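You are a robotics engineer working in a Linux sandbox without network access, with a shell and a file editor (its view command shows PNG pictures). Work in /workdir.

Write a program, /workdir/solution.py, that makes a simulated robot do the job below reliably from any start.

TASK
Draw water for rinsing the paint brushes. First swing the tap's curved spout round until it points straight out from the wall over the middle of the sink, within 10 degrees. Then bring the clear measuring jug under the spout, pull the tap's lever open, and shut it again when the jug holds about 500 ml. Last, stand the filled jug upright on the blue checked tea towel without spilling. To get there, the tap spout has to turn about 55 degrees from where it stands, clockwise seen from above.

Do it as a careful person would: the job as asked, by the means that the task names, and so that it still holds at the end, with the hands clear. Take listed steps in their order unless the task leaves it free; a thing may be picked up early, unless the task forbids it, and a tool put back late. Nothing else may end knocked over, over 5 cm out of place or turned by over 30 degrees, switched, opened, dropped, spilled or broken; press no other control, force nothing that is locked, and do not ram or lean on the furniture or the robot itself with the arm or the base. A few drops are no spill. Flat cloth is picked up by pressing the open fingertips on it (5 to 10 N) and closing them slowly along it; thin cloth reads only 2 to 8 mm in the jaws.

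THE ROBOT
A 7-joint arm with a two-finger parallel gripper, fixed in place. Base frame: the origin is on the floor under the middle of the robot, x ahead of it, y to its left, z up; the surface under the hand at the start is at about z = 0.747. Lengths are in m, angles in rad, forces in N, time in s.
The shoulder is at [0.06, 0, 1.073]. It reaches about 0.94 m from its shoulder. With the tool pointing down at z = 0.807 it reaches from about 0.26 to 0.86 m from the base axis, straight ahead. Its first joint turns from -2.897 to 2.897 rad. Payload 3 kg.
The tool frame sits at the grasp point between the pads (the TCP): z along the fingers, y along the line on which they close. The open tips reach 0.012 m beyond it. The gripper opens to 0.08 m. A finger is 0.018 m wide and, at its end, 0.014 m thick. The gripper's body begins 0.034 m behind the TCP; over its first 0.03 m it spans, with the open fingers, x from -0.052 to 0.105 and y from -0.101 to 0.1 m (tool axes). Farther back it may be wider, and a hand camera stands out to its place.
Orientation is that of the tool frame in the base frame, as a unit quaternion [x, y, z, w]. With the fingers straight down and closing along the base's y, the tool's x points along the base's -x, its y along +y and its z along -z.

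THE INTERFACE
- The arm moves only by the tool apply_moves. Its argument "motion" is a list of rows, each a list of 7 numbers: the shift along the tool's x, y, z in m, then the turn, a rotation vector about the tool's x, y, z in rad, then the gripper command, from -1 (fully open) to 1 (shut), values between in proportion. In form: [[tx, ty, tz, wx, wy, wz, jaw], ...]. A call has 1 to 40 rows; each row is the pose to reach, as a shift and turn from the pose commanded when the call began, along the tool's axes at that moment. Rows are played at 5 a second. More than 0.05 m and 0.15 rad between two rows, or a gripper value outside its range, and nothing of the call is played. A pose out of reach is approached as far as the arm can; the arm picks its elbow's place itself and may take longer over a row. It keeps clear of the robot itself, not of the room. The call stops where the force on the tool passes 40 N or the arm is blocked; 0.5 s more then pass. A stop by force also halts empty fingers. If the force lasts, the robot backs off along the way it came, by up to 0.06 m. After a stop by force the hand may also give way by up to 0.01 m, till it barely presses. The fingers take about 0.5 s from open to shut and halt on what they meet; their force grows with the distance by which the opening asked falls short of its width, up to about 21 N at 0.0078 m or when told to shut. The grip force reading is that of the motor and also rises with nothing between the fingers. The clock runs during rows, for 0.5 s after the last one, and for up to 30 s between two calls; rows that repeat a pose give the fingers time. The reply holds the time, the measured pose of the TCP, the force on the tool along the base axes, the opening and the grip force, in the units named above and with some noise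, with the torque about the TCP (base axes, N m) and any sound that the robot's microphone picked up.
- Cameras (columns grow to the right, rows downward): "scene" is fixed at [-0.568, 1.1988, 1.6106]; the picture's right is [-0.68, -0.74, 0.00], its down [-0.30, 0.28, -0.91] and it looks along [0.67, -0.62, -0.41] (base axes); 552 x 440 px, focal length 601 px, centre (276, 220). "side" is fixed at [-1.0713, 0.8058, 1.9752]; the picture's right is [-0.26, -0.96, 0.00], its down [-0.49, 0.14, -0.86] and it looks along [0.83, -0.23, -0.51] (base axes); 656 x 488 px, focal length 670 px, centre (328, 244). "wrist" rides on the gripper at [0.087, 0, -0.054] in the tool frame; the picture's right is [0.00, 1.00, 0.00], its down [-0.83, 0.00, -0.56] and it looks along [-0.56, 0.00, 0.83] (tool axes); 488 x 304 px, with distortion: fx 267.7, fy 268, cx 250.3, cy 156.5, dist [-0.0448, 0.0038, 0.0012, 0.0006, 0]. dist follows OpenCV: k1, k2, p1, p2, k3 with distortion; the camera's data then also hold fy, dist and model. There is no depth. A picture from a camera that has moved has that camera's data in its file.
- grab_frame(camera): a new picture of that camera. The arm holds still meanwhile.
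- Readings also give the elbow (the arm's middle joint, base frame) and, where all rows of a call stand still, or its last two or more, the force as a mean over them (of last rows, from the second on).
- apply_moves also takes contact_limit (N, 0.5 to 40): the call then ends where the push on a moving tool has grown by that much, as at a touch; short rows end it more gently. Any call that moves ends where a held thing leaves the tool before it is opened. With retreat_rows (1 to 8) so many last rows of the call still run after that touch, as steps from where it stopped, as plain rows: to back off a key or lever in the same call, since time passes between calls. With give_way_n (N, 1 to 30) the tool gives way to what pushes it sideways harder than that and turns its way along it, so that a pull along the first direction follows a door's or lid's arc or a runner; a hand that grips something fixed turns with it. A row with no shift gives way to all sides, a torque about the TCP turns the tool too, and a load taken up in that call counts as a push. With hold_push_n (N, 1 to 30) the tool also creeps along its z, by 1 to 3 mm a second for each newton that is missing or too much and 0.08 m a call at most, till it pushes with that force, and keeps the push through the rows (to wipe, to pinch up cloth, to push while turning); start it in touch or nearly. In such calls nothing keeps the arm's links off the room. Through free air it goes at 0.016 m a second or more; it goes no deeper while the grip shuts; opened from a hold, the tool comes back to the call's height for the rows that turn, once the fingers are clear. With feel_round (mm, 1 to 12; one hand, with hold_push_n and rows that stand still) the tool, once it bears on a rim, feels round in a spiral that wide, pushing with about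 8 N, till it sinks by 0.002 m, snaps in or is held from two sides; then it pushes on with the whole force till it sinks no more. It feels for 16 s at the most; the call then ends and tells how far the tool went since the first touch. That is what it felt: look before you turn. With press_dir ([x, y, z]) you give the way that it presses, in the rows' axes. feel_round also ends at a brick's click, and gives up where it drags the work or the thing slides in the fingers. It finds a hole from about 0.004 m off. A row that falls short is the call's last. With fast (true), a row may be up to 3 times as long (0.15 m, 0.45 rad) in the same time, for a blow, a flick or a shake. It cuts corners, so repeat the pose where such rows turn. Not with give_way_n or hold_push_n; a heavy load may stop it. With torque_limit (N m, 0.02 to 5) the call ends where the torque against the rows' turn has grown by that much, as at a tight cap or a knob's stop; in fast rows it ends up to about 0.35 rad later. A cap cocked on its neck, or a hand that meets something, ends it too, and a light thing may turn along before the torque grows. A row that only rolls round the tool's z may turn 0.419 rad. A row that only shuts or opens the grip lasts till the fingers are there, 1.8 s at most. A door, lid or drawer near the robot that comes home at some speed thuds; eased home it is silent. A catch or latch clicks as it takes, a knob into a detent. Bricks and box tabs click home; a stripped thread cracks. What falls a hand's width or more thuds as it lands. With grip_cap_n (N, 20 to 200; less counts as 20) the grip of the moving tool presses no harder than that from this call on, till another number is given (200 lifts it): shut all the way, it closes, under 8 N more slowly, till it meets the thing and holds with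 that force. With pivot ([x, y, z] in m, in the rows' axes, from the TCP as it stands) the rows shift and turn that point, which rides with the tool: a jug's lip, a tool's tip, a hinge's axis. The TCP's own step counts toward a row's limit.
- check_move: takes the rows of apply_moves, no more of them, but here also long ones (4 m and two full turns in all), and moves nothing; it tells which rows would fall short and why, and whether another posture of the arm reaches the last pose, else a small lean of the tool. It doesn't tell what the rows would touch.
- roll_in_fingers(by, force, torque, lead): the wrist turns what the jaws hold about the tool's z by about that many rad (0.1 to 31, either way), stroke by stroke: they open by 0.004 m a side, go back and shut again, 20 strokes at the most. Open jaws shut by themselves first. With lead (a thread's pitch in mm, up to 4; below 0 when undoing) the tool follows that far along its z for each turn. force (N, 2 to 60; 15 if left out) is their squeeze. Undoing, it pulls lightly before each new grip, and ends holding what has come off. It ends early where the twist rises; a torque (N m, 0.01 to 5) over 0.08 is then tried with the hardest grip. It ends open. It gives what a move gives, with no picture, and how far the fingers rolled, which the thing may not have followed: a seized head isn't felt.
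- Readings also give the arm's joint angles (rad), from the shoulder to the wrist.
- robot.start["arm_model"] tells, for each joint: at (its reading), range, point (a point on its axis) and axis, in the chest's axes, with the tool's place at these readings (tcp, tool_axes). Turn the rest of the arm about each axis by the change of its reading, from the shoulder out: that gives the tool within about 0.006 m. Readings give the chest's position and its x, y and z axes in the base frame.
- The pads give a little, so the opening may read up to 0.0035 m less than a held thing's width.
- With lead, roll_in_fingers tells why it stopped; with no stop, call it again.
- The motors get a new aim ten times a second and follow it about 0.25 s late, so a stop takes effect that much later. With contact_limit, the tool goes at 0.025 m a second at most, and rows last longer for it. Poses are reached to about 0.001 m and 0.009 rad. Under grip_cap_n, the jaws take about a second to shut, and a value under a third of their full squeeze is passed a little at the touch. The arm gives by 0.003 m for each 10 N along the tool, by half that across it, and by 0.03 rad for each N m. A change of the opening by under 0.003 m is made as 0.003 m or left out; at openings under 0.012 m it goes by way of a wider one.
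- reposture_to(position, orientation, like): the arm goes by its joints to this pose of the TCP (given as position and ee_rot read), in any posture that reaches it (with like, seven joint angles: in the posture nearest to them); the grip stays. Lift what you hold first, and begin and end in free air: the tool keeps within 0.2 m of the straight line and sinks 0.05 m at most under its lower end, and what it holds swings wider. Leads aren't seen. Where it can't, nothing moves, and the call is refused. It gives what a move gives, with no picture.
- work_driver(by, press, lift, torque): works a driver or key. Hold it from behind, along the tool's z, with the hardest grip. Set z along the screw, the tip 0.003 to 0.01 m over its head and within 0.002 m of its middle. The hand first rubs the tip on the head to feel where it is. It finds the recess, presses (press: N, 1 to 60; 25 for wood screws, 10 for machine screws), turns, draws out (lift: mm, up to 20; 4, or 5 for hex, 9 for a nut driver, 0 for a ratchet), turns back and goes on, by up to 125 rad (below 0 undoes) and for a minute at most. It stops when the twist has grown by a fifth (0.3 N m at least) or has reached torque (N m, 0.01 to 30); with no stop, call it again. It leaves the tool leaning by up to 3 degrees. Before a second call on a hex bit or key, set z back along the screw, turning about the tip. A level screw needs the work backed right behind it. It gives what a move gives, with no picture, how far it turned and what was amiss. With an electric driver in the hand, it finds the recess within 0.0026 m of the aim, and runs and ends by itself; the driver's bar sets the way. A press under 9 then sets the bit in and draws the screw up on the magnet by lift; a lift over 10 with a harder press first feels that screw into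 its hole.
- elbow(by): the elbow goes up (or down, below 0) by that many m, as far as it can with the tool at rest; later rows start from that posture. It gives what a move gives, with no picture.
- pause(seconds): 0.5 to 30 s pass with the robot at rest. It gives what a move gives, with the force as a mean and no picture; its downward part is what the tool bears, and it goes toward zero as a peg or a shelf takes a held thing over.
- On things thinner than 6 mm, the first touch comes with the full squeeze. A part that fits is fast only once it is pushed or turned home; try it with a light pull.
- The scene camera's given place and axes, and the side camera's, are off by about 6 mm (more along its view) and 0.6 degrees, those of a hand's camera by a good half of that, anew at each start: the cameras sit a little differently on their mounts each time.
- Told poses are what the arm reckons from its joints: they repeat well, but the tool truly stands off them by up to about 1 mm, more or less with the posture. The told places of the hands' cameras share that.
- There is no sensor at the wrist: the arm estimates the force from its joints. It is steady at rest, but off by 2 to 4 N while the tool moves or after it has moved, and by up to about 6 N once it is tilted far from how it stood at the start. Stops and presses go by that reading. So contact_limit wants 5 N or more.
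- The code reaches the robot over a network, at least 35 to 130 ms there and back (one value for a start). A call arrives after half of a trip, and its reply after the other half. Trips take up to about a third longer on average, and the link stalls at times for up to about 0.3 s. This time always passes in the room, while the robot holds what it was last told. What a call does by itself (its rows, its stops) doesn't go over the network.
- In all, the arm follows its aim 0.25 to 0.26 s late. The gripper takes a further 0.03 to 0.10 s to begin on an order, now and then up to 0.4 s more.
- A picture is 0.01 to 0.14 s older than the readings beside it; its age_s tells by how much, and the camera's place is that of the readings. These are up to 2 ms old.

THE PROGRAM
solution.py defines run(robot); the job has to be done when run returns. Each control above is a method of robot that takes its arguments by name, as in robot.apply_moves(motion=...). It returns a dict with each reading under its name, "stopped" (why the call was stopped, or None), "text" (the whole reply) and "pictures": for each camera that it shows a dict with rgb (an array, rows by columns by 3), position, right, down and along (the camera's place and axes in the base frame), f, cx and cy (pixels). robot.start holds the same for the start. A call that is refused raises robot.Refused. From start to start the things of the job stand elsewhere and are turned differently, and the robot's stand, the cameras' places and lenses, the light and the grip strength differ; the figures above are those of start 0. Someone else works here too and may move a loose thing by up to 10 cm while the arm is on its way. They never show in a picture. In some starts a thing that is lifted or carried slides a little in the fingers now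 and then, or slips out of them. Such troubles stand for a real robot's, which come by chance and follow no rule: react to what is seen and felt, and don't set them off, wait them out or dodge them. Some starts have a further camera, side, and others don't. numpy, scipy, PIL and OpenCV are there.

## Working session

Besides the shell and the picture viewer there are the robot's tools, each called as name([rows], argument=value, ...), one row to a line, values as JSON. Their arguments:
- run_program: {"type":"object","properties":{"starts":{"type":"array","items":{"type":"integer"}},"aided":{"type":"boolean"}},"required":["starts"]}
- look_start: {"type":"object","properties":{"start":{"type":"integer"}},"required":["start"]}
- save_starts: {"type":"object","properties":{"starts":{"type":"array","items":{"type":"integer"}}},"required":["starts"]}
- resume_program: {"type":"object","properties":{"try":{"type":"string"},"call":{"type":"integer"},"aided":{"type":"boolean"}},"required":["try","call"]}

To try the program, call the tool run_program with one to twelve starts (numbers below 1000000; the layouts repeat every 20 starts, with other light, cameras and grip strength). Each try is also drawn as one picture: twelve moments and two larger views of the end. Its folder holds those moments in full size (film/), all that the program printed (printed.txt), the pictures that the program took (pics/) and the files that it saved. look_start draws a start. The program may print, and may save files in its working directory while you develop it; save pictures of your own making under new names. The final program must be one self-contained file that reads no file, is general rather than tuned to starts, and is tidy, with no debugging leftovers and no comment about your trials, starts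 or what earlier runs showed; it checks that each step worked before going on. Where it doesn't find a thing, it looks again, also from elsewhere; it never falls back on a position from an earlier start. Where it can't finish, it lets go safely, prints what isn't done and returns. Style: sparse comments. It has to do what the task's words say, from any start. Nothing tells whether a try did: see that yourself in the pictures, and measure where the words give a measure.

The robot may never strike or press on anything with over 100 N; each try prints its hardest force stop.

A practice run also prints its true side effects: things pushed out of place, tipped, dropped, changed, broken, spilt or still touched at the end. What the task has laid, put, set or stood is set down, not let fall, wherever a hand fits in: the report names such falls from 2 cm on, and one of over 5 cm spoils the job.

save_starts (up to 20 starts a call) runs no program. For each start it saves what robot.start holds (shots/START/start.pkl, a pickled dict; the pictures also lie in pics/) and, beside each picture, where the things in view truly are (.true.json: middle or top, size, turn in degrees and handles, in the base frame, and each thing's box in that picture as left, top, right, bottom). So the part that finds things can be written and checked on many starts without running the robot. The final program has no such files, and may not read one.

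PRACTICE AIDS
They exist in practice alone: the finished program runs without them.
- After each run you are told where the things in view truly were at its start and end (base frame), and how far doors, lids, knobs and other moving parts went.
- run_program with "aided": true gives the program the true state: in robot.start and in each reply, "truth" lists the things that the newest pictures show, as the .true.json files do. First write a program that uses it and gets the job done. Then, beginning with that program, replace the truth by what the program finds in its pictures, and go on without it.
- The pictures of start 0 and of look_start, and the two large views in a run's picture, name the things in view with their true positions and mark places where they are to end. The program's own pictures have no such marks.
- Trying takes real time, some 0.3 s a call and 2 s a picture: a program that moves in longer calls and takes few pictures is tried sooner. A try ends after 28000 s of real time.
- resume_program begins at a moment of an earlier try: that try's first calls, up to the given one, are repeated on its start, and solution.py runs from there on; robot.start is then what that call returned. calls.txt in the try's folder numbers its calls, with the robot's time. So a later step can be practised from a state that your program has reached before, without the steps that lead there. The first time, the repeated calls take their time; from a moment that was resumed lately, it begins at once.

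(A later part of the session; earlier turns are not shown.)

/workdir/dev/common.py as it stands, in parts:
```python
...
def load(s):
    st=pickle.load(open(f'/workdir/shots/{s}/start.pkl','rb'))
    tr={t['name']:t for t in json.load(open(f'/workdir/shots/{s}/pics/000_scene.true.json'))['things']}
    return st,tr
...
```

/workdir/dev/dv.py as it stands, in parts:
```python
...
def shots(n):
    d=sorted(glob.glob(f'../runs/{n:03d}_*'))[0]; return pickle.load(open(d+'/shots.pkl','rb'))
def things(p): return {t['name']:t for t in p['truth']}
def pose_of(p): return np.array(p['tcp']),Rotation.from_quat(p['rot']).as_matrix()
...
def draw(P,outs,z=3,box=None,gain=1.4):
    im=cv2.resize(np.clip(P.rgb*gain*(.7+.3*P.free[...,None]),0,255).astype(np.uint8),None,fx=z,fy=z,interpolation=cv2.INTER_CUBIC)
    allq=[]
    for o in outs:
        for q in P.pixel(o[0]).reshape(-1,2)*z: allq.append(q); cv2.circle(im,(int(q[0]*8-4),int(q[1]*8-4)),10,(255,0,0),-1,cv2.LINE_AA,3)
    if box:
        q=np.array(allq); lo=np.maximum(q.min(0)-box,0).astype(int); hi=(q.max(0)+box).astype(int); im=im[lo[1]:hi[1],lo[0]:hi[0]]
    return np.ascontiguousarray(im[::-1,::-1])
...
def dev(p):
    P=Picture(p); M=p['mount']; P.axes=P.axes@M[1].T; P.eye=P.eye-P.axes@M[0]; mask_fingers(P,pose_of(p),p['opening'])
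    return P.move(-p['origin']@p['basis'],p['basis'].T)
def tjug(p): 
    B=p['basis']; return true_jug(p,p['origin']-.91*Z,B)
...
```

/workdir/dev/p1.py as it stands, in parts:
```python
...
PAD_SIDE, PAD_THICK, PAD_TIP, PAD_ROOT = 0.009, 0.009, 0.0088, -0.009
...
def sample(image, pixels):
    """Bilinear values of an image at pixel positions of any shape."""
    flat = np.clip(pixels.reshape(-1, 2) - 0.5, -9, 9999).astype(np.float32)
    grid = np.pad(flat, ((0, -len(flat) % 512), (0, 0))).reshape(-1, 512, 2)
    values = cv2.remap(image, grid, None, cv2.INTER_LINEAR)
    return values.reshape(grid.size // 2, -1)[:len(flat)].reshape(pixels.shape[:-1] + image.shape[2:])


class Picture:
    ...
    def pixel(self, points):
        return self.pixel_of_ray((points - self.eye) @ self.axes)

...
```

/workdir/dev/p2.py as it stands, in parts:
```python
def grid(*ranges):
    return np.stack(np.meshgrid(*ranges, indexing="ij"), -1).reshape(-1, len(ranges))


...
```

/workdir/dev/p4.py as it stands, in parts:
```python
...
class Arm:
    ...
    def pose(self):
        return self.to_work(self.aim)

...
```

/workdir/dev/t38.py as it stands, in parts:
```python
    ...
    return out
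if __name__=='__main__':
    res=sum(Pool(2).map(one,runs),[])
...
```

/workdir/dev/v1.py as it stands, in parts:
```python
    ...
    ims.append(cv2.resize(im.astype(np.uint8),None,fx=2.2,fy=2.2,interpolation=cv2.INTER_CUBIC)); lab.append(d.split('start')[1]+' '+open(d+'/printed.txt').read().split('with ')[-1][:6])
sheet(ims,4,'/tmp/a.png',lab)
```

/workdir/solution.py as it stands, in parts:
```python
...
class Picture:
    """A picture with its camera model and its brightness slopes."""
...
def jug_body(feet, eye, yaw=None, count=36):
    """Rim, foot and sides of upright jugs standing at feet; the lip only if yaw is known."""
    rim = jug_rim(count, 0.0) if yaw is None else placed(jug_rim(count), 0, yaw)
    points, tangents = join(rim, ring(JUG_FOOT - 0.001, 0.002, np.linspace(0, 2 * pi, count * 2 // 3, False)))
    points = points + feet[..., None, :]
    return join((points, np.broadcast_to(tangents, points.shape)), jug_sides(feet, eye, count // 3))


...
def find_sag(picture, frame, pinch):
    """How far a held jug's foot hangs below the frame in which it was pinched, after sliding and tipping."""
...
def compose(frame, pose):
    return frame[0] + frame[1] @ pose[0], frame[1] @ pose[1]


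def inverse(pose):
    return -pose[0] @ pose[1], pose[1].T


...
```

run_program(starts=[119,41,42,43,44,45,46,47], aided=true)

```text
start 119: the program ran to its end; ended at 478 s after 324 calls; force stops 11, the hardest at 56 N; side effects: none; picture: runs/029_start119/film.png
truly, at the start (base frame, m): tap spout middle [0.67, 0.438, 1.182], turned to 55.0 degrees (shut 0.0, open 60.0); measuring jug middle [0.372, 0.743, 0.982], turned 126.0 degrees; tea towel middle [0.021, 0.655, 0.913], its own corners [[0.22, 0.692, 0.911], [0.215, 0.694, 0.913], [0.211, 0.689, 0.914], [0.208, 0.686, 0.916]], 26% lying open
truly, at the end (base frame, m): tap spout middle [0.58, 0.497, 1.182], turned to -31.7 degrees (shut 0.0, open 60.0); measuring jug middle [0.5, 0.369, 0.812], turned 101.0 degrees; tea towel middle [0.021, 0.655, 0.913], its own corners [[0.22, 0.692, 0.911], [0.215, 0.694, 0.913], [0.211, 0.689, 0.914], [0.208, 0.686, 0.916]], 26% lying open; tap lever middle [0.698, 0.473, 0.982], turned to 0.0 degrees (shut 0.0, open 40.0); plug middle [0.518, 0.645, 0.926], turned -45.0 degrees
truly, parts that move: tap spout turns from 0 (shut) to 60 (open) degrees: 55 at the start, -31.7 to 55 on the way, -31.7 at the end; tap lever turns from 0 (shut) to 40 (open) degrees: -0 at the start, -0 to 28.1 on the way, 0 at the end; spray bottle trigger turns from 0 (shut) to 20 (open) degrees: -0 at the start, -0 to -0 on the way, -0 at the end
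Stopped: the jug could not be brought to its place. Not done: standing the jug on the towel, the last check.

start 41: the program ran to its end; ended at 356 s after 249 calls; force stops 0; side effects: none; picture: runs/029_start41/film.png
truly, at the start (base frame, m): tap spout middle [0.67, 0.438, 1.182], turned to 55.0 degrees (shut 0.0, open 60.0); measuring jug middle [0.125, 0.546, 0.982], turned 139.0 degrees; tea towel middle [0.021, 0.655, 0.913], its own corners [[0.22, 0.692, 0.911], [0.215, 0.694, 0.913], [0.211, 0.689, 0.914], [0.208, 0.686, 0.916]], 26% lying open
truly, at the end (base frame, m): tap spout middle [0.602, 0.459, 1.182], turned to 0.5 degrees (shut 0.0, open 60.0); measuring jug middle [0.008, 0.67, 0.986], turned 150.0 degrees; tea towel middle [0.021, 0.655, 0.913], its own corners [[0.22, 0.692, 0.911], [0.215, 0.694, 0.913], [0.211, 0.689, 0.914], [0.208, 0.686, 0.916]], 26% lying open; spray bottle trigger middle [0.194, 0.878, 1.135], turned to -0.0 degrees (shut 0.0, open 20.0); spray bottle middle [0.168, 0.904, 1.045], turned 135.0 degrees
truly, parts that move: tap spout turns from 0 (shut) to 60 (open) degrees: 55 at the start, 0.5 to 55 on the way, 0.5 at the end; tap lever turns from 0 (shut) to 40 (open) degrees: -0 at the start, -0 to 27.2 on the way, -0 at the end; spray bottle trigger turns from 0 (shut) to 20 (open) degrees: -0 at the start, -0 to -0 on the way, -0 at the end
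Done: the jug stands on the towel with 502 ml, the spout is 0 degrees off straight.

start 42: the program ran to its end; ended at 525 s after 353 calls; force stops 1, the hardest at 40 N; side effects: none; picture: runs/029_start42/film.png
truly, at the start (base frame, m): tap spout middle [0.67, 0.438, 1.182], turned to 55.0 degrees (shut 0.0, open 60.0); measuring jug middle [0.315, 0.687, 0.982], turned -167.0 degrees; tea towel middle [0.021, 0.655, 0.913], its own corners [[0.22, 0.692, 0.911], [0.215, 0.694, 0.913], [0.211, 0.689, 0.914], [0.208, 0.686, 0.916]], 26% lying open
truly, at the end (base frame, m): tap spout middle [0.601, 0.46, 1.182], turned to 0.0 degrees (shut 0.0, open 60.0); measuring jug middle [0.489, 0.359, 0.812], turned 169.0 degrees; tea towel middle [0.021, 0.655, 0.913], its own corners [[0.22, 0.692, 0.911], [0.215, 0.694, 0.913], [0.211, 0.689, 0.914], [0.208, 0.686, 0.916]], 26% lying open; tap lever middle [0.698, 0.473, 0.982], turned to -0.0 degrees (shut 0.0, open 40.0); plug middle [0.518, 0.645, 0.926], turned -45.0 degrees
truly, parts that move: tap spout turns from 0 (shut) to 60 (open) degrees: 55 at the start, -0.2 to 55 on the way, 0 at the end; tap lever turns from 0 (shut) to 40 (open) degrees: -0 at the start, -0 to 27.8 on the way, -0 at the end; spray bottle trigger turns from 0 (shut) to 20 (open) degrees: -0 at the start, -0 to -0 on the way, -0 at the end
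Stopped: the jug could not be brought to its place. Not done: standing the jug on the towel, the last check.

start 43: the program ran to its end; ended at 412 s after 279 calls; force stops 0; side effects: none; picture: runs/029_start43/film.png
truly, at the start (base frame, m): tap spout middle [0.634, 0.473, 1.182], turned to 55.0 degrees (shut 0.0, open 60.0); measuring jug middle [0.133, 0.537, 0.982], turned 28.0 degrees; tea towel middle [-0.014, 0.69, 0.913], its own corners [[0.184, 0.728, 0.911], [0.18, 0.73, 0.913], [0.176, 0.724, 0.914], [0.172, 0.721, 0.916]], 26% lying open
truly, at the end (base frame, m): tap spout middle [0.566, 0.495, 1.182], turned to 0.3 degrees (shut 0.0, open 60.0); measuring jug middle [0.477, 0.391, 0.812], turned -11.0 degrees; tea towel middle [-0.014, 0.69, 0.913], its own corners [[0.184, 0.728, 0.911], [0.18, 0.73, 0.913], [0.176, 0.724, 0.914], [0.172, 0.721, 0.916]], 26% lying open; tap lever middle [0.663, 0.508, 0.982], turned to -0.0 degrees (shut 0.0, open 40.0); plug middle [0.482, 0.68, 0.926], turned -45.0 degrees
truly, parts that move: tap spout turns from 0 (shut) to 60 (open) degrees: 55 at the start, 0.3 to 55 on the way, 0.3 at the end; tap lever turns from 0 (shut) to 40 (open) degrees: -0 at the start, -0 to 28.4 on the way, -0 at the end; spray bottle trigger turns from 0 (shut) to 20 (open) degrees: -0 at the start, -0 to -0 on the way, -0 at the end
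Stopped: the jug could not be brought to its place. Not done: standing the jug on the towel, the last check.

start 44: the program ran to its end; ended at 439 s after 294 calls; force stops 0; side effects: none; picture: runs/029_start44/film.png
truly, at the start (base frame, m): tap spout middle [0.705, 0.403, 1.182], turned to 55.0 degrees (shut 0.0, open 60.0); measuring jug middle [0.345, 0.654, 0.982], turned 138.0 degrees; tea towel middle [0.056, 0.62, 0.913], its own corners [[0.255, 0.657, 0.911], [0.25, 0.659, 0.913], [0.247, 0.654, 0.914], [0.243, 0.65, 0.916]], 26% lying open
truly, at the end (base frame, m): tap spout middle [0.637, 0.424, 1.182], turned to 0.2 degrees (shut 0.0, open 60.0); measuring jug middle [0.041, 0.63, 0.986], turned 169.0 degrees; tea towel middle [0.056, 0.62, 0.913], its own corners [[0.255, 0.657, 0.911], [0.25, 0.659, 0.913], [0.247, 0.654, 0.914], [0.243, 0.65, 0.916]], 26% lying open; spray bottle trigger middle [0.23, 0.842, 1.135], turned to -0.0 degrees (shut 0.0, open 20.0); spray bottle middle [0.204, 0.868, 1.045], turned 135.0 degrees; wiping sponge middle [-0.206, 0.882, 0.926]
truly, parts that move: tap spout turns from 0 (shut) to 60 (open) degrees: 55 at the start, 0.2 to 55 on the way, 0.2 at the end; tap lever turns from 0 (shut) to 40 (open) degrees: -0 at the start, -0 to 28.9 on the way, -0 at the end; spray bottle trigger turns from 0 (shut) to 20 (open) degrees: -0 at the start, -0 to -0 on the way, -0 at the end
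Stopped: the jug could not be brought to its place. Not done: standing the jug on the towel, the last check.

start 45: the program ran to its end; ended at 493 s after 330 calls; force stops 0; side effects: none; picture: runs/029_start45/film.png
truly, at the start (base frame, m): tap spout middle [0.67, 0.438, 1.182], turned to 55.0 degrees (shut 0.0, open 60.0); measuring jug middle [0.347, 0.73, 0.982], turned 59.0 degrees; tea towel middle [0.021, 0.655, 0.913], its own corners [[0.22, 0.692, 0.911], [0.215, 0.694, 0.913], [0.211, 0.689, 0.914], [0.208, 0.686, 0.916]], 26% lying open
truly, at the end (base frame, m): tap spout middle [0.601, 0.459, 1.182], turned to 0.3 degrees (shut 0.0, open 60.0); measuring jug middle [0.535, 0.362, 0.812], turned -12.0 degrees; tea towel middle [0.021, 0.655, 0.913], its own corners [[0.22, 0.692, 0.911], [0.215, 0.694, 0.913], [0.211, 0.689, 0.914], [0.208, 0.686, 0.916]], 26% lying open; tap lever middle [0.698, 0.473, 0.982], turned to -0.0 degrees (shut 0.0, open 40.0); plug middle [0.518, 0.645, 0.926], turned -45.0 degrees
truly, parts that move: tap spout turns from 0 (shut) to 60 (open) degrees: 55 at the start, 0.3 to 55 on the way, 0.3 at the end; tap lever turns from 0 (shut) to 40 (open) degrees: -0 at the start, -0 to 28 on the way, -0 at the end; spray bottle trigger turns from 0 (shut) to 20 (open) degrees: -0 at the start, -0 to -0 on the way, -0 at the end
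Stopped: the jug could not be brought to its place. Not done: standing the jug on the towel, the last check.

start 46: the program ran to its end; ended at 334 s after 228 calls; force stops 4, the hardest at 43 N; side effects: none; picture: runs/029_start46/film.png
truly, at the start (base frame, m): tap spout middle [0.705, 0.403, 1.182], turned to 55.0 degrees (shut 0.0, open 60.0); measuring jug middle [0.225, 0.508, 0.982], turned -62.0 degrees; tea towel middle [0.056, 0.62, 0.913], its own corners [[0.255, 0.657, 0.911], [0.25, 0.659, 0.913], [0.247, 0.654, 0.914], [0.243, 0.65, 0.916]], 26% lying open
truly, at the end (base frame, m): tap spout middle [0.636, 0.425, 1.182], turned to -0.8 degrees (shut 0.0, open 60.0); measuring jug middle [0.066, 0.619, 0.986], turned -38.0 degrees; tea towel middle [0.056, 0.62, 0.913], its own corners [[0.255, 0.657, 0.911], [0.25, 0.659, 0.913], [0.247, 0.654, 0.914], [0.243, 0.65, 0.916]], 26% lying open; spray bottle trigger middle [0.23, 0.842, 1.135], turned to -0.0 degrees (shut 0.0, open 20.0); spray bottle middle [0.204, 0.868, 1.045], turned 135.0 degrees
truly, parts that move: tap spout turns from 0 (shut) to 60 (open) degrees: 55 at the start, -7.7 to 55 on the way, -0.8 at the end; tap lever turns from 0 (shut) to 40 (open) degrees: -0 at the start, -0 to 28.2 on the way, -0 at the end; spray bottle trigger turns from 0 (shut) to 20 (open) degrees: -0 at the start, -0 to -0 on the way, -0 at the end
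Done: the jug stands on the towel with 490 ml, the spout is 0 degrees off straight.

start 47: the program ran to its end; ended at 476 s after 315 calls; force stops 0; side effects: none; picture: runs/029_start47/film.png
truly, at the start (base frame, m): tap spout middle [0.733, -0.214, 1.182], turned to 55.0 degrees (shut 0.0, open 60.0); measuring jug middle [0.505, 0.232, 0.982], turned 107.0 degrees; tea towel middle [0.428, 0.398, 0.913], its own corners [[0.595, 0.284, 0.911], [0.593, 0.289, 0.913], [0.586, 0.288, 0.914], [0.582, 0.288, 0.916]], 26% lying open
truly, at the end (base frame, m): tap spout middle [0.7, -0.151, 1.182], turned to 0.6 degrees (shut 0.0, open 60.0); measuring jug middle [0.572, -0.138, 0.812], turned 78.0 degrees; tea towel middle [0.428, 0.398, 0.913], its own corners [[0.595, 0.284, 0.911], [0.593, 0.289, 0.913], [0.586, 0.288, 0.914], [0.582, 0.288, 0.916]], 26% lying open; tap lever middle [0.778, -0.21, 0.982], turned to -0.0 degrees (shut 0.0, open 40.0); plug middle [0.772, 0.04, 0.926], turned -90.0 degrees
truly, parts that move: tap spout turns from 0 (shut) to 60 (open) degrees: 55 at the start, 0.5 to 55 on the way, 0.6 at the end; tap lever turns from 0 (shut) to 40 (open) degrees: -0 at the start, -0 to 27.9 on the way, -0 at the end; spray bottle trigger turns from 0 (shut) to 20 (open) degrees: -0 at the start, -0 to -0 on the way, -0 at the end
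Stopped: the jug could not be brought to its place. Not done: standing the jug on the towel, the last check.
```

```bash
cd /workdir/dev; cp final_v1.py ../solution.py; cat > t40.py <<'E'
from dv import *
import sys
D=[]
for d in sorted(glob.glob('../runs/%03d_start*'%int(sys.argv[1]))):
    for p in pickle.load(open(d+'/shots.pkl','rb')):
        if p['where'].endswith('carry') and p['hold'] is not None and 'measuring jug' in things(p):
            P=dev(p); pose=compose(inverse((p['origin'],p['basis'])),pose_of(p)); F=compose(pose,inverse(p['hold']))
            foot,yaw=tjug(p); J=things(p)['measuring jug']
            z=(J['centre'][2]-.0725)-p['origin'][2]
            D.append((d[12:],p['tag'],P,F,p['hold'],F[0][2]-z,J['tilt'],yaw))
pickle.dump([(a,b,c.__dict__,*r) for a,b,c,*r in D],open('/tmp/sag%s.pkl'%sys.argv[1],'wb'))
last=None
for d,tag,P,F,hold,sag,tilt,yaw in D:
    e=find_sag(P,F,hold[0])
    if d!=last: print('\n'+d,end=' '); last=d
    print('%d/%d:%d(%.2f)'%(sag*1e3,tilt,e[0]*1e3,e[1]),end=' ')
E
python3 t40.py 29
```

```text
start119 9/0:23(0.30) 30/1:30(0.26) 0/0:8(0.25) 0/0:18(0.27) 1/0:18(0.26) 0/0:2(0.22) 0/0:8(0.25) 0/0:4(0.31) 31/4:31(0.35) 1/1:35(0.34) 8/1:35(0.30) 31/4:31(0.35) 33/7:32(0.40) 0/1:35(0.27) 31/4:29(0.35) 39/7:37(0.36) 43/14:44(0.24) 
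start41 20/0:38(0.19) 1/0:2(0.19) 14/0:8(0.19) 14/0:14(0.24) 14/0:12(0.25) 14/0:12(0.21) 14/0:7(0.28) 1/1:5(0.27) 2/0:1(0.19) 9/1:12(0.22) 28/2:26(0.21) 1/0:14(0.21) 2/0:5(0.20) 13/1:6(0.23) 13/0:8(0.23) 13/0:11(0.24) 13/0:8(0.27) 14/0:12(0.19) 
start42 27/0:29(0.29) -1/0:8(0.23) 25/0:29(0.24) 0/0:9(0.23) 11/0:9(0.24) 11/0:9(0.26) 11/0:9(0.26) 11/0:11(0.33) 12/0:14(0.32) 0/0:1(0.26) 0/0:1(0.29) 28/2:29(0.34) 0/1:31(0.28) 18/0:22(0.30) 0/1:33(0.30) 34/7:37(0.38) 1/1:31(0.29) 8/1:22(0.31) 27/1:28(0.35) 0/0:20(0.29) 17/1:20(0.34) 
start43 12/0:2(0.28) 12/0:35(0.23) 12/0:13(0.26) 12/0:13(0.29) 13/0:11(0.31) 1/0:35(0.24) 19/0:25(0.28) 1/1:34(0.29) 19/1:29(0.27) 1/1:34(0.27) 20/1:32(0.28) 28/2:23(0.26) 28/2:28(0.31) 1/0:22(0.26) 19/0:31(0.29) 
start44 12/0:15(0.18) 1/0:12(0.20) 1/0:9(0.22) 1/0:4(0.17) 1/0:4(0.23) 0/0:4(0.26) 8/0:32(0.24) 32/3:34(0.29) 1/0:35(0.26) 8/0:34(0.27) 31/2:34(0.30) 0/1:24(0.25) 13/1:32(0.29) 1/1:25(0.28) 0/0:9(0.19) 8/1:22(0.21) 13/0:0(0.20) 13/0:27(0.21) 13/0:32(0.21) 13/0:24(0.25) 13/0:33(0.27) 
start45 27/0:26(0.29) 1/1:0(0.21) 20/1:21(0.27) 2/1:0(0.23) 1/1:1(0.24) 2/1:24(0.22) 1/0:1(0.28) 1/0:1(0.27) 2/0:1(0.32) 28/2:27(0.30) 2/1:30(0.28) 9/1:27(0.30) 32/3:33(0.33) 1/1:21(0.28) 13/1:33(0.34) 0/1:12(0.25) 13/1:18(0.29) 1/1:23(0.28) 9/1:30(0.27) 
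start46 13/0:20(0.27) 2/0:15(0.22) 2/0:2(0.18) 1/0:5(0.19) 2/0:2(0.20) 2/0:0(0.22) 28/1:31(0.29) 1/1:35(0.25) 13/1:32(0.23) 1/1:6(0.20) 12/1:16(0.24) 12/0:5(0.17) 13/1:22(0.23) 13/0:0(0.20) 13/0:35(0.19) 
start47 25/0:35(0.25) 0/0:0(0.23) 0/0:0(0.22) 6/0:7(0.25) 6/0:7(0.27) 6/0:5(0.30) 19/1:32(0.25) 0/1:35(0.29) 1/1:20(0.25) 1/1:0(0.24) 1/0:5(0.21) 44/15:38(0.17) 2/1:35(0.27) 29/3:28(0.27) 0/1:35(0.27) 13/1:20(0.26) 
```

```bash
cd /workdir/dev; md5sum ../solution.py; cat > t41.py <<'E'
from dv import *
import sys
def loadD(n):
    D=[]
    for a,b,c,*r in pickle.load(open('/tmp/sag%s.pkl'%n,'rb')):
        P=Picture.__new__(Picture); P.__dict__=c; D.append((a,b,P,*r))
    return D
if __name__=='__main__':
    D=loadD(29); ims=[]
    for k in map(int,sys.argv[1:]):
        d,tag,P,F,hold,sag,tilt,yaw=D[k]
        o=jug_body(F[0]-sag*Z,P.eye,yaw,60)
        im=draw(P,[o],z=2)[::-1,::-1].copy(); cv2.putText(im,'%s %d sag %d tilt %d'%(d,k,sag*1e3,tilt),(5,20),0,.7,(255,255,0),2); ims.append(im)
    cv2.imwrite('/tmp/a.png',np.vstack([np.hstack(ims[i:i+2]) for i in range(0,len(ims),2)])[...,::-1])
E
python3 t41.py 3 5 9 11 61 72
```

```text
4d5696cde3b058919a4c173d9a1a8519  ../solution.py
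```

View /tmp/a.png

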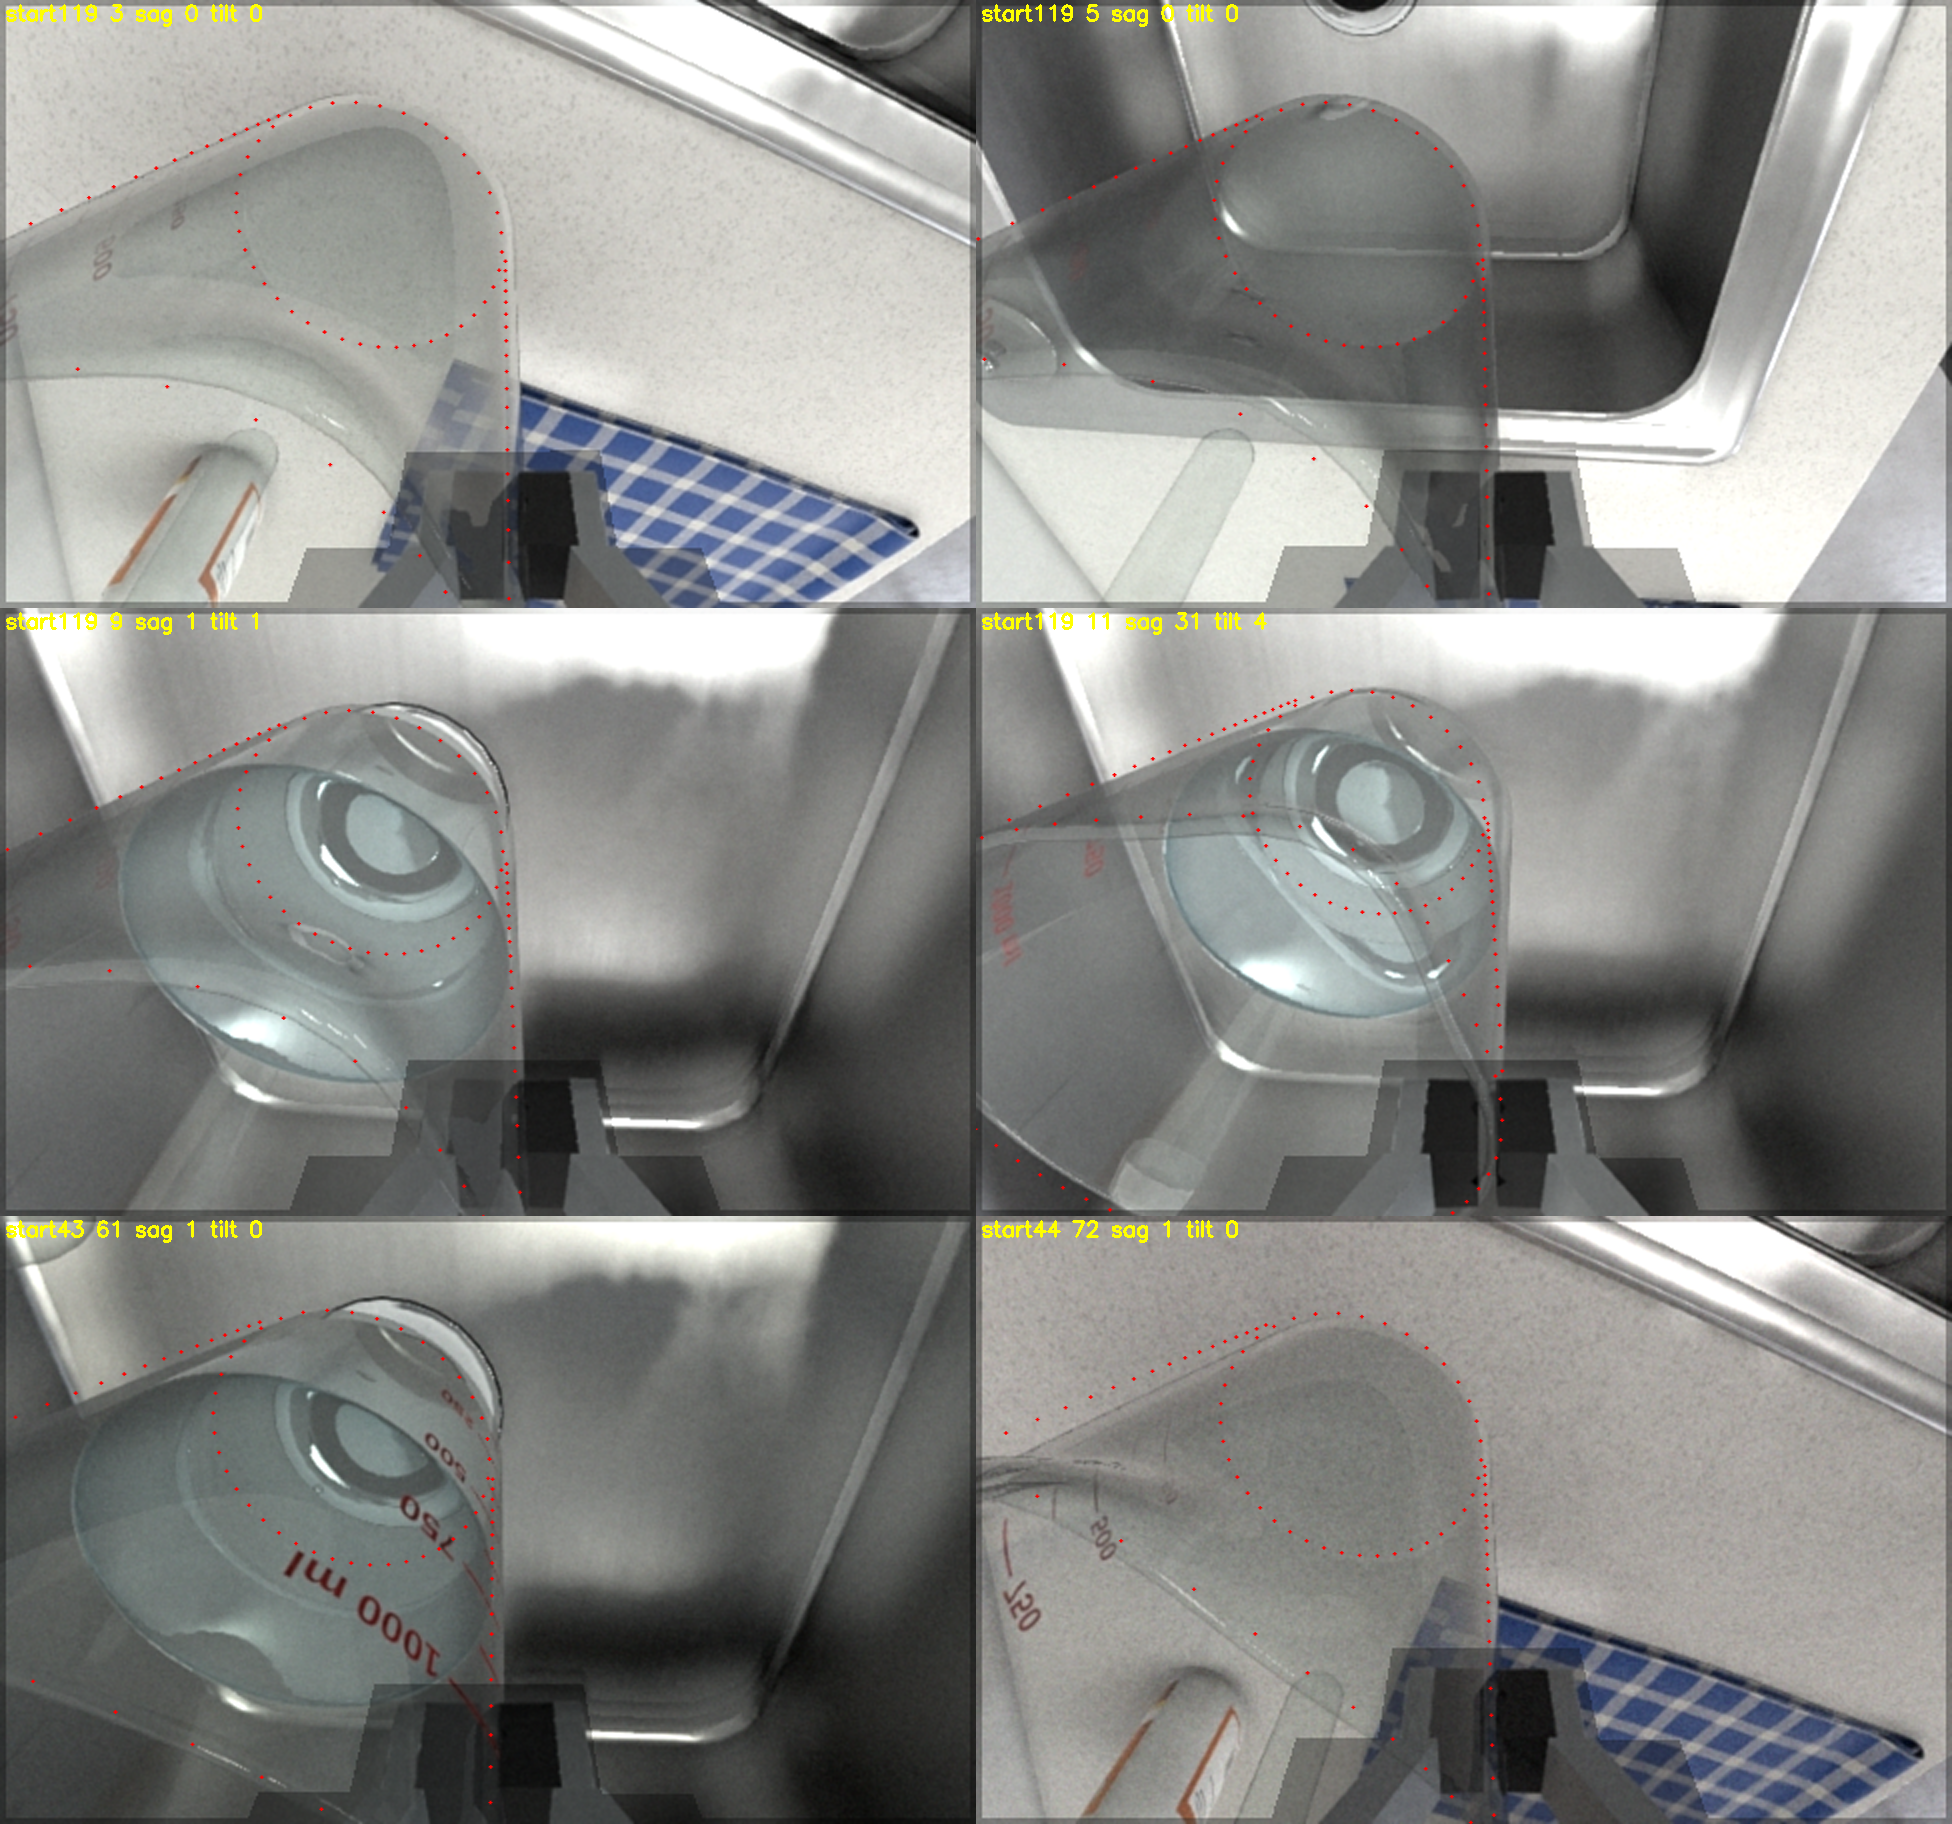

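```bash
cd /workdir/dev; cat > t42.py <<'E'
from t41 import *
D=loadD(29); D=sorted(D,key=lambda r:r[5]); idx=np.linspace(0,len(D)-1,30).astype(int); ims=[]
for k in idx:
    d,tag,P,F,hold,sag,tilt,yaw=D[k]
    im=np.clip(255*(P.rgb/200)**.6,0,255).astype(np.uint8)
    side=np.sign((F[1]@hold[1])[:,1]@F[1][:,0])
    if side<0: im=im[:,::-1]
    im=np.ascontiguousarray(im[40:,:320]); cv2.putText(im,'%s %d/%d s%d'%(d[5:],sag*1e3,tilt,side),(5,16),0,.55,(255,0,0),2); ims.append(im)
cv2.imwrite('/tmp/a.png',np.vstack([np.hstack(ims[i:i+6]) for i in range(0,len(ims),6)])[...,::-1])
E
python3 t42.py; sed -n '/^def find_volume/,$p' p3.py
```

```text
def find_volume(picture, foot):
    """Millilitres in the jug, from the height at which the water's tint ends on the near and the far wall."""
    heights = np.arange(0, JUG_HEIGHT, 0.0005)
    around = bearing_of(picture.eye - foot) + np.r_[np.linspace(-1.1, 1.1, 60), np.linspace(2, 2 * pi - 2, 60)]
    wall = foot + (jug_radius(heights) - JUG_WALL)[:, None, None] * level_dir(around) + heights[:, None, None] * Z
    tint = np.float32(np.log(sample(picture.rgb, picture.pixel(wall)) + 5) @ [-1, 0.5, 0.5])
    unmarked = cv2.erode(np.float32(cv2.blur(tint, (3, 3)) > np.median(tint) - 0.09), np.ones((23, 3)))
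    step = unmarked * cv2.filter2D(tint, -1, np.r_[np.ones(8), 0, -np.ones(8)][:, None] / 8)
    near, far = (step[:, half].sum(1) / (unmarked[:, half].sum(1) + 10) for half in (slice(60), slice(60, None)))
    high = far.argmax()
    low = np.argmin(near + (np.abs(heights - heights[high] + 0.003) > 0.007))
    if far[high] - near[low] < 0.025:
        return 0.0
    return np.interp((heights[high] + heights[low]) / 2, SCALE_Z, SCALE_ML)
```

View /tmp/a.png

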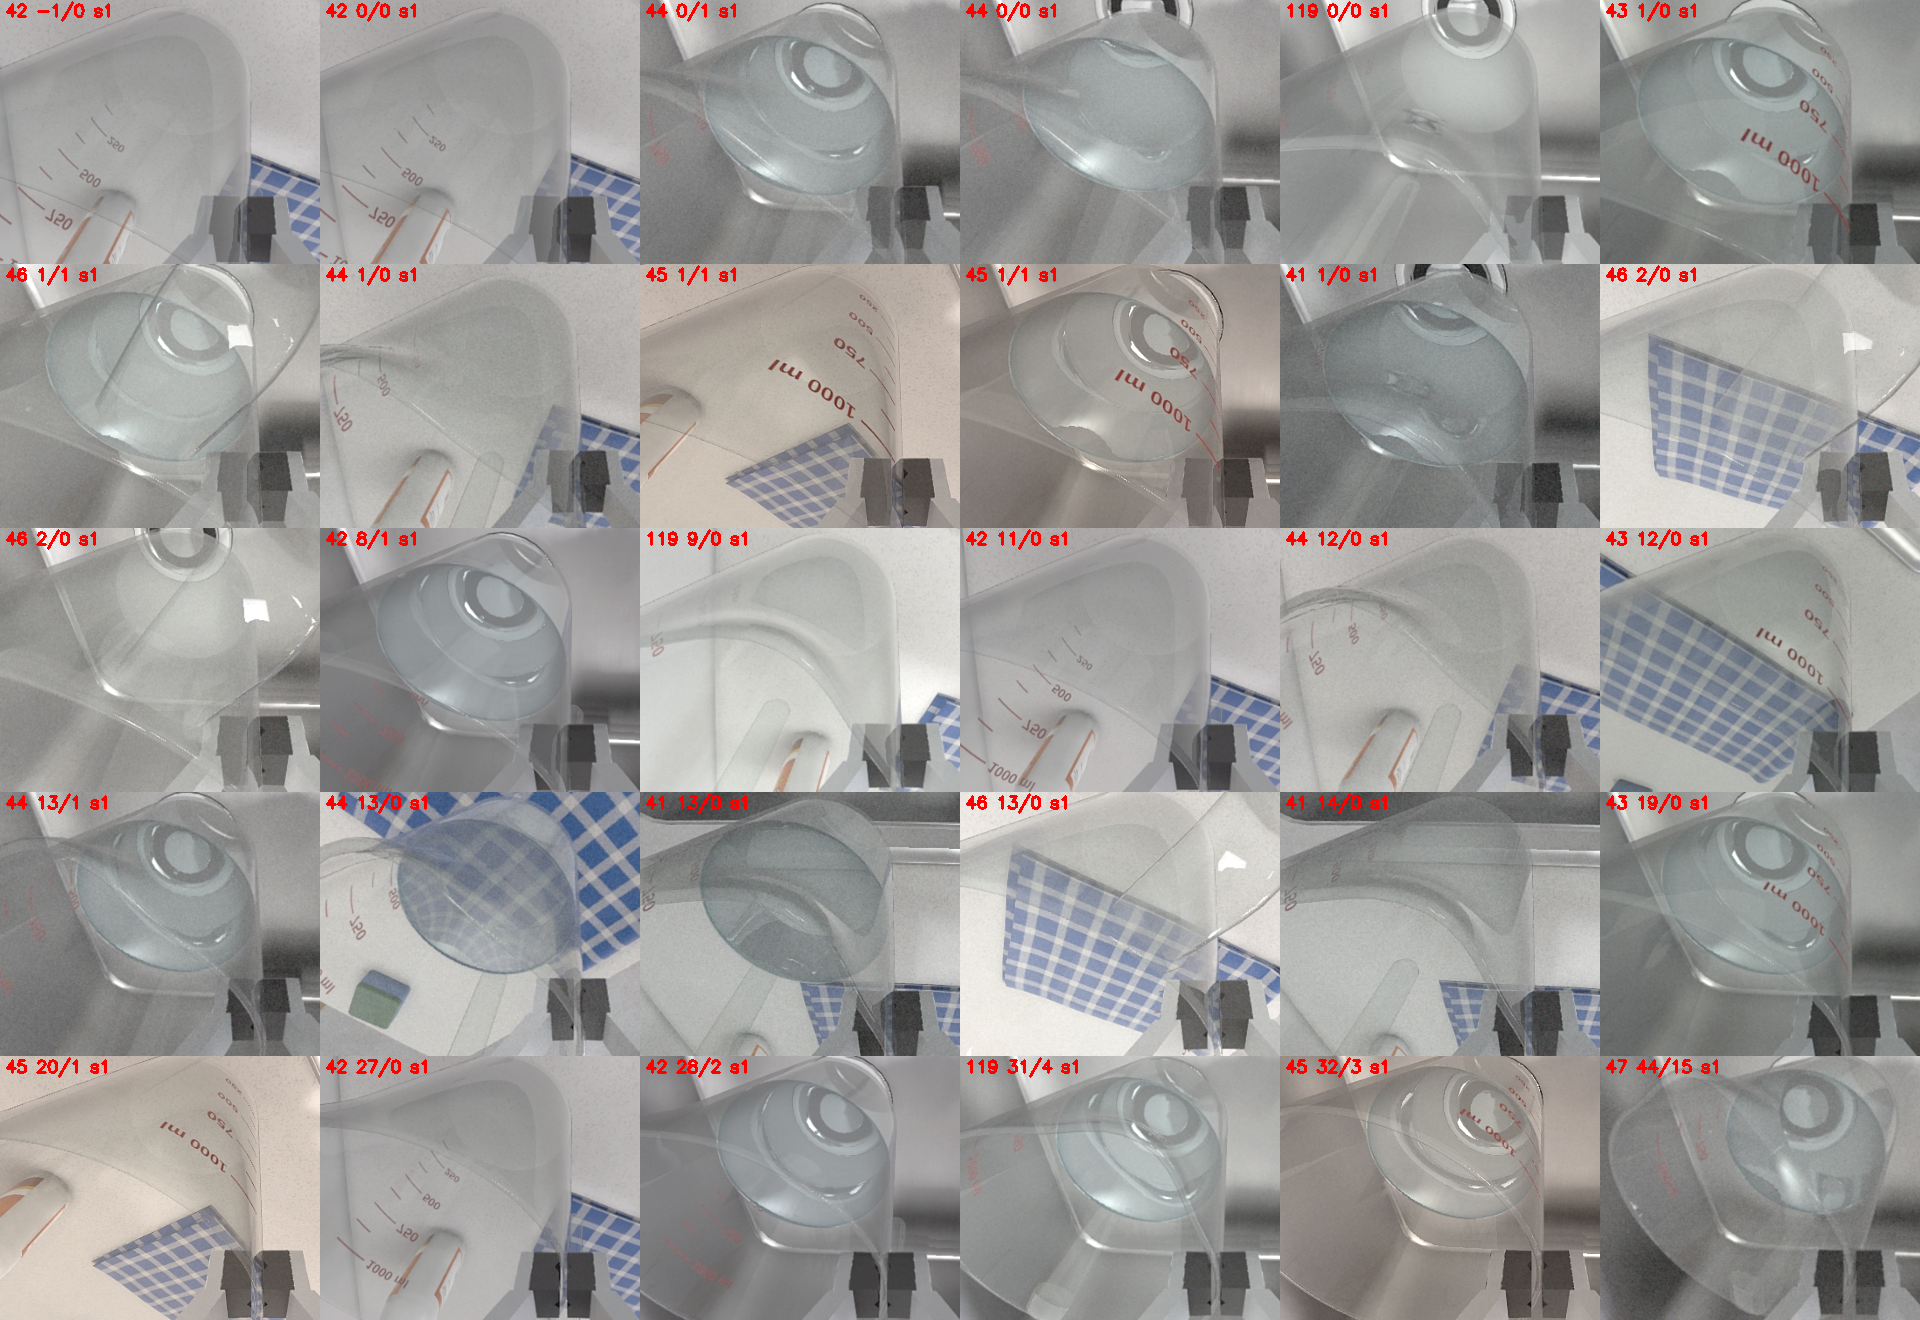

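```bash
cd /workdir/dev; cat > t43.py <<'E'
from t41 import *
import matplotlib; matplotlib.use('Agg'); import matplotlib.pyplot as plt
D=loadD(29)
def pads(P,pose,opening=.003):
    out=[]
    for side in (-1,1):
        g=grid([PAD_SIDE],side*(opening/2+np.linspace(.002,.0075,8)),np.linspace(-.007,.007,12))
        out.append(sample(P.grey,P.pixel(pose[0]+g@pose[1].T)))
    return out
fig,ax=plt.subplots(2,2,figsize=(15,10)); ax=ax.ravel()
for d in sorted(set(r[0] for r in D)):
    R=[]
    for dd,tag,P,F,hold,sag,tilt,yaw in D:
        if dd!=d: continue
        a,b=pads(P,compose(F,hold))
        R.append((sag*1e3,np.median(a)-np.median(b),np.median(a)/np.median(b),np.percentile(a,25)/np.percentile(b,25),np.median(b)))
    R=np.array(R)
    for k in range(4): ax[k].plot(R[:,0],R[:,k+1],'o',label=d); ax[k].grid(True)
ax[0].legend(); plt.tight_layout(); plt.savefig('/tmp/a.png',dpi=80)
E
python3 t43.py
```

```text
Traceback (most recent call last):
  File "/workdir/dev/t43.py", line 2, in <module>
    import matplotlib; matplotlib.use('Agg'); import matplotlib.pyplot as plt
    ^^^^^^^^^^^^^^^^^
ModuleNotFoundError: No module named 'matplotlib'
```

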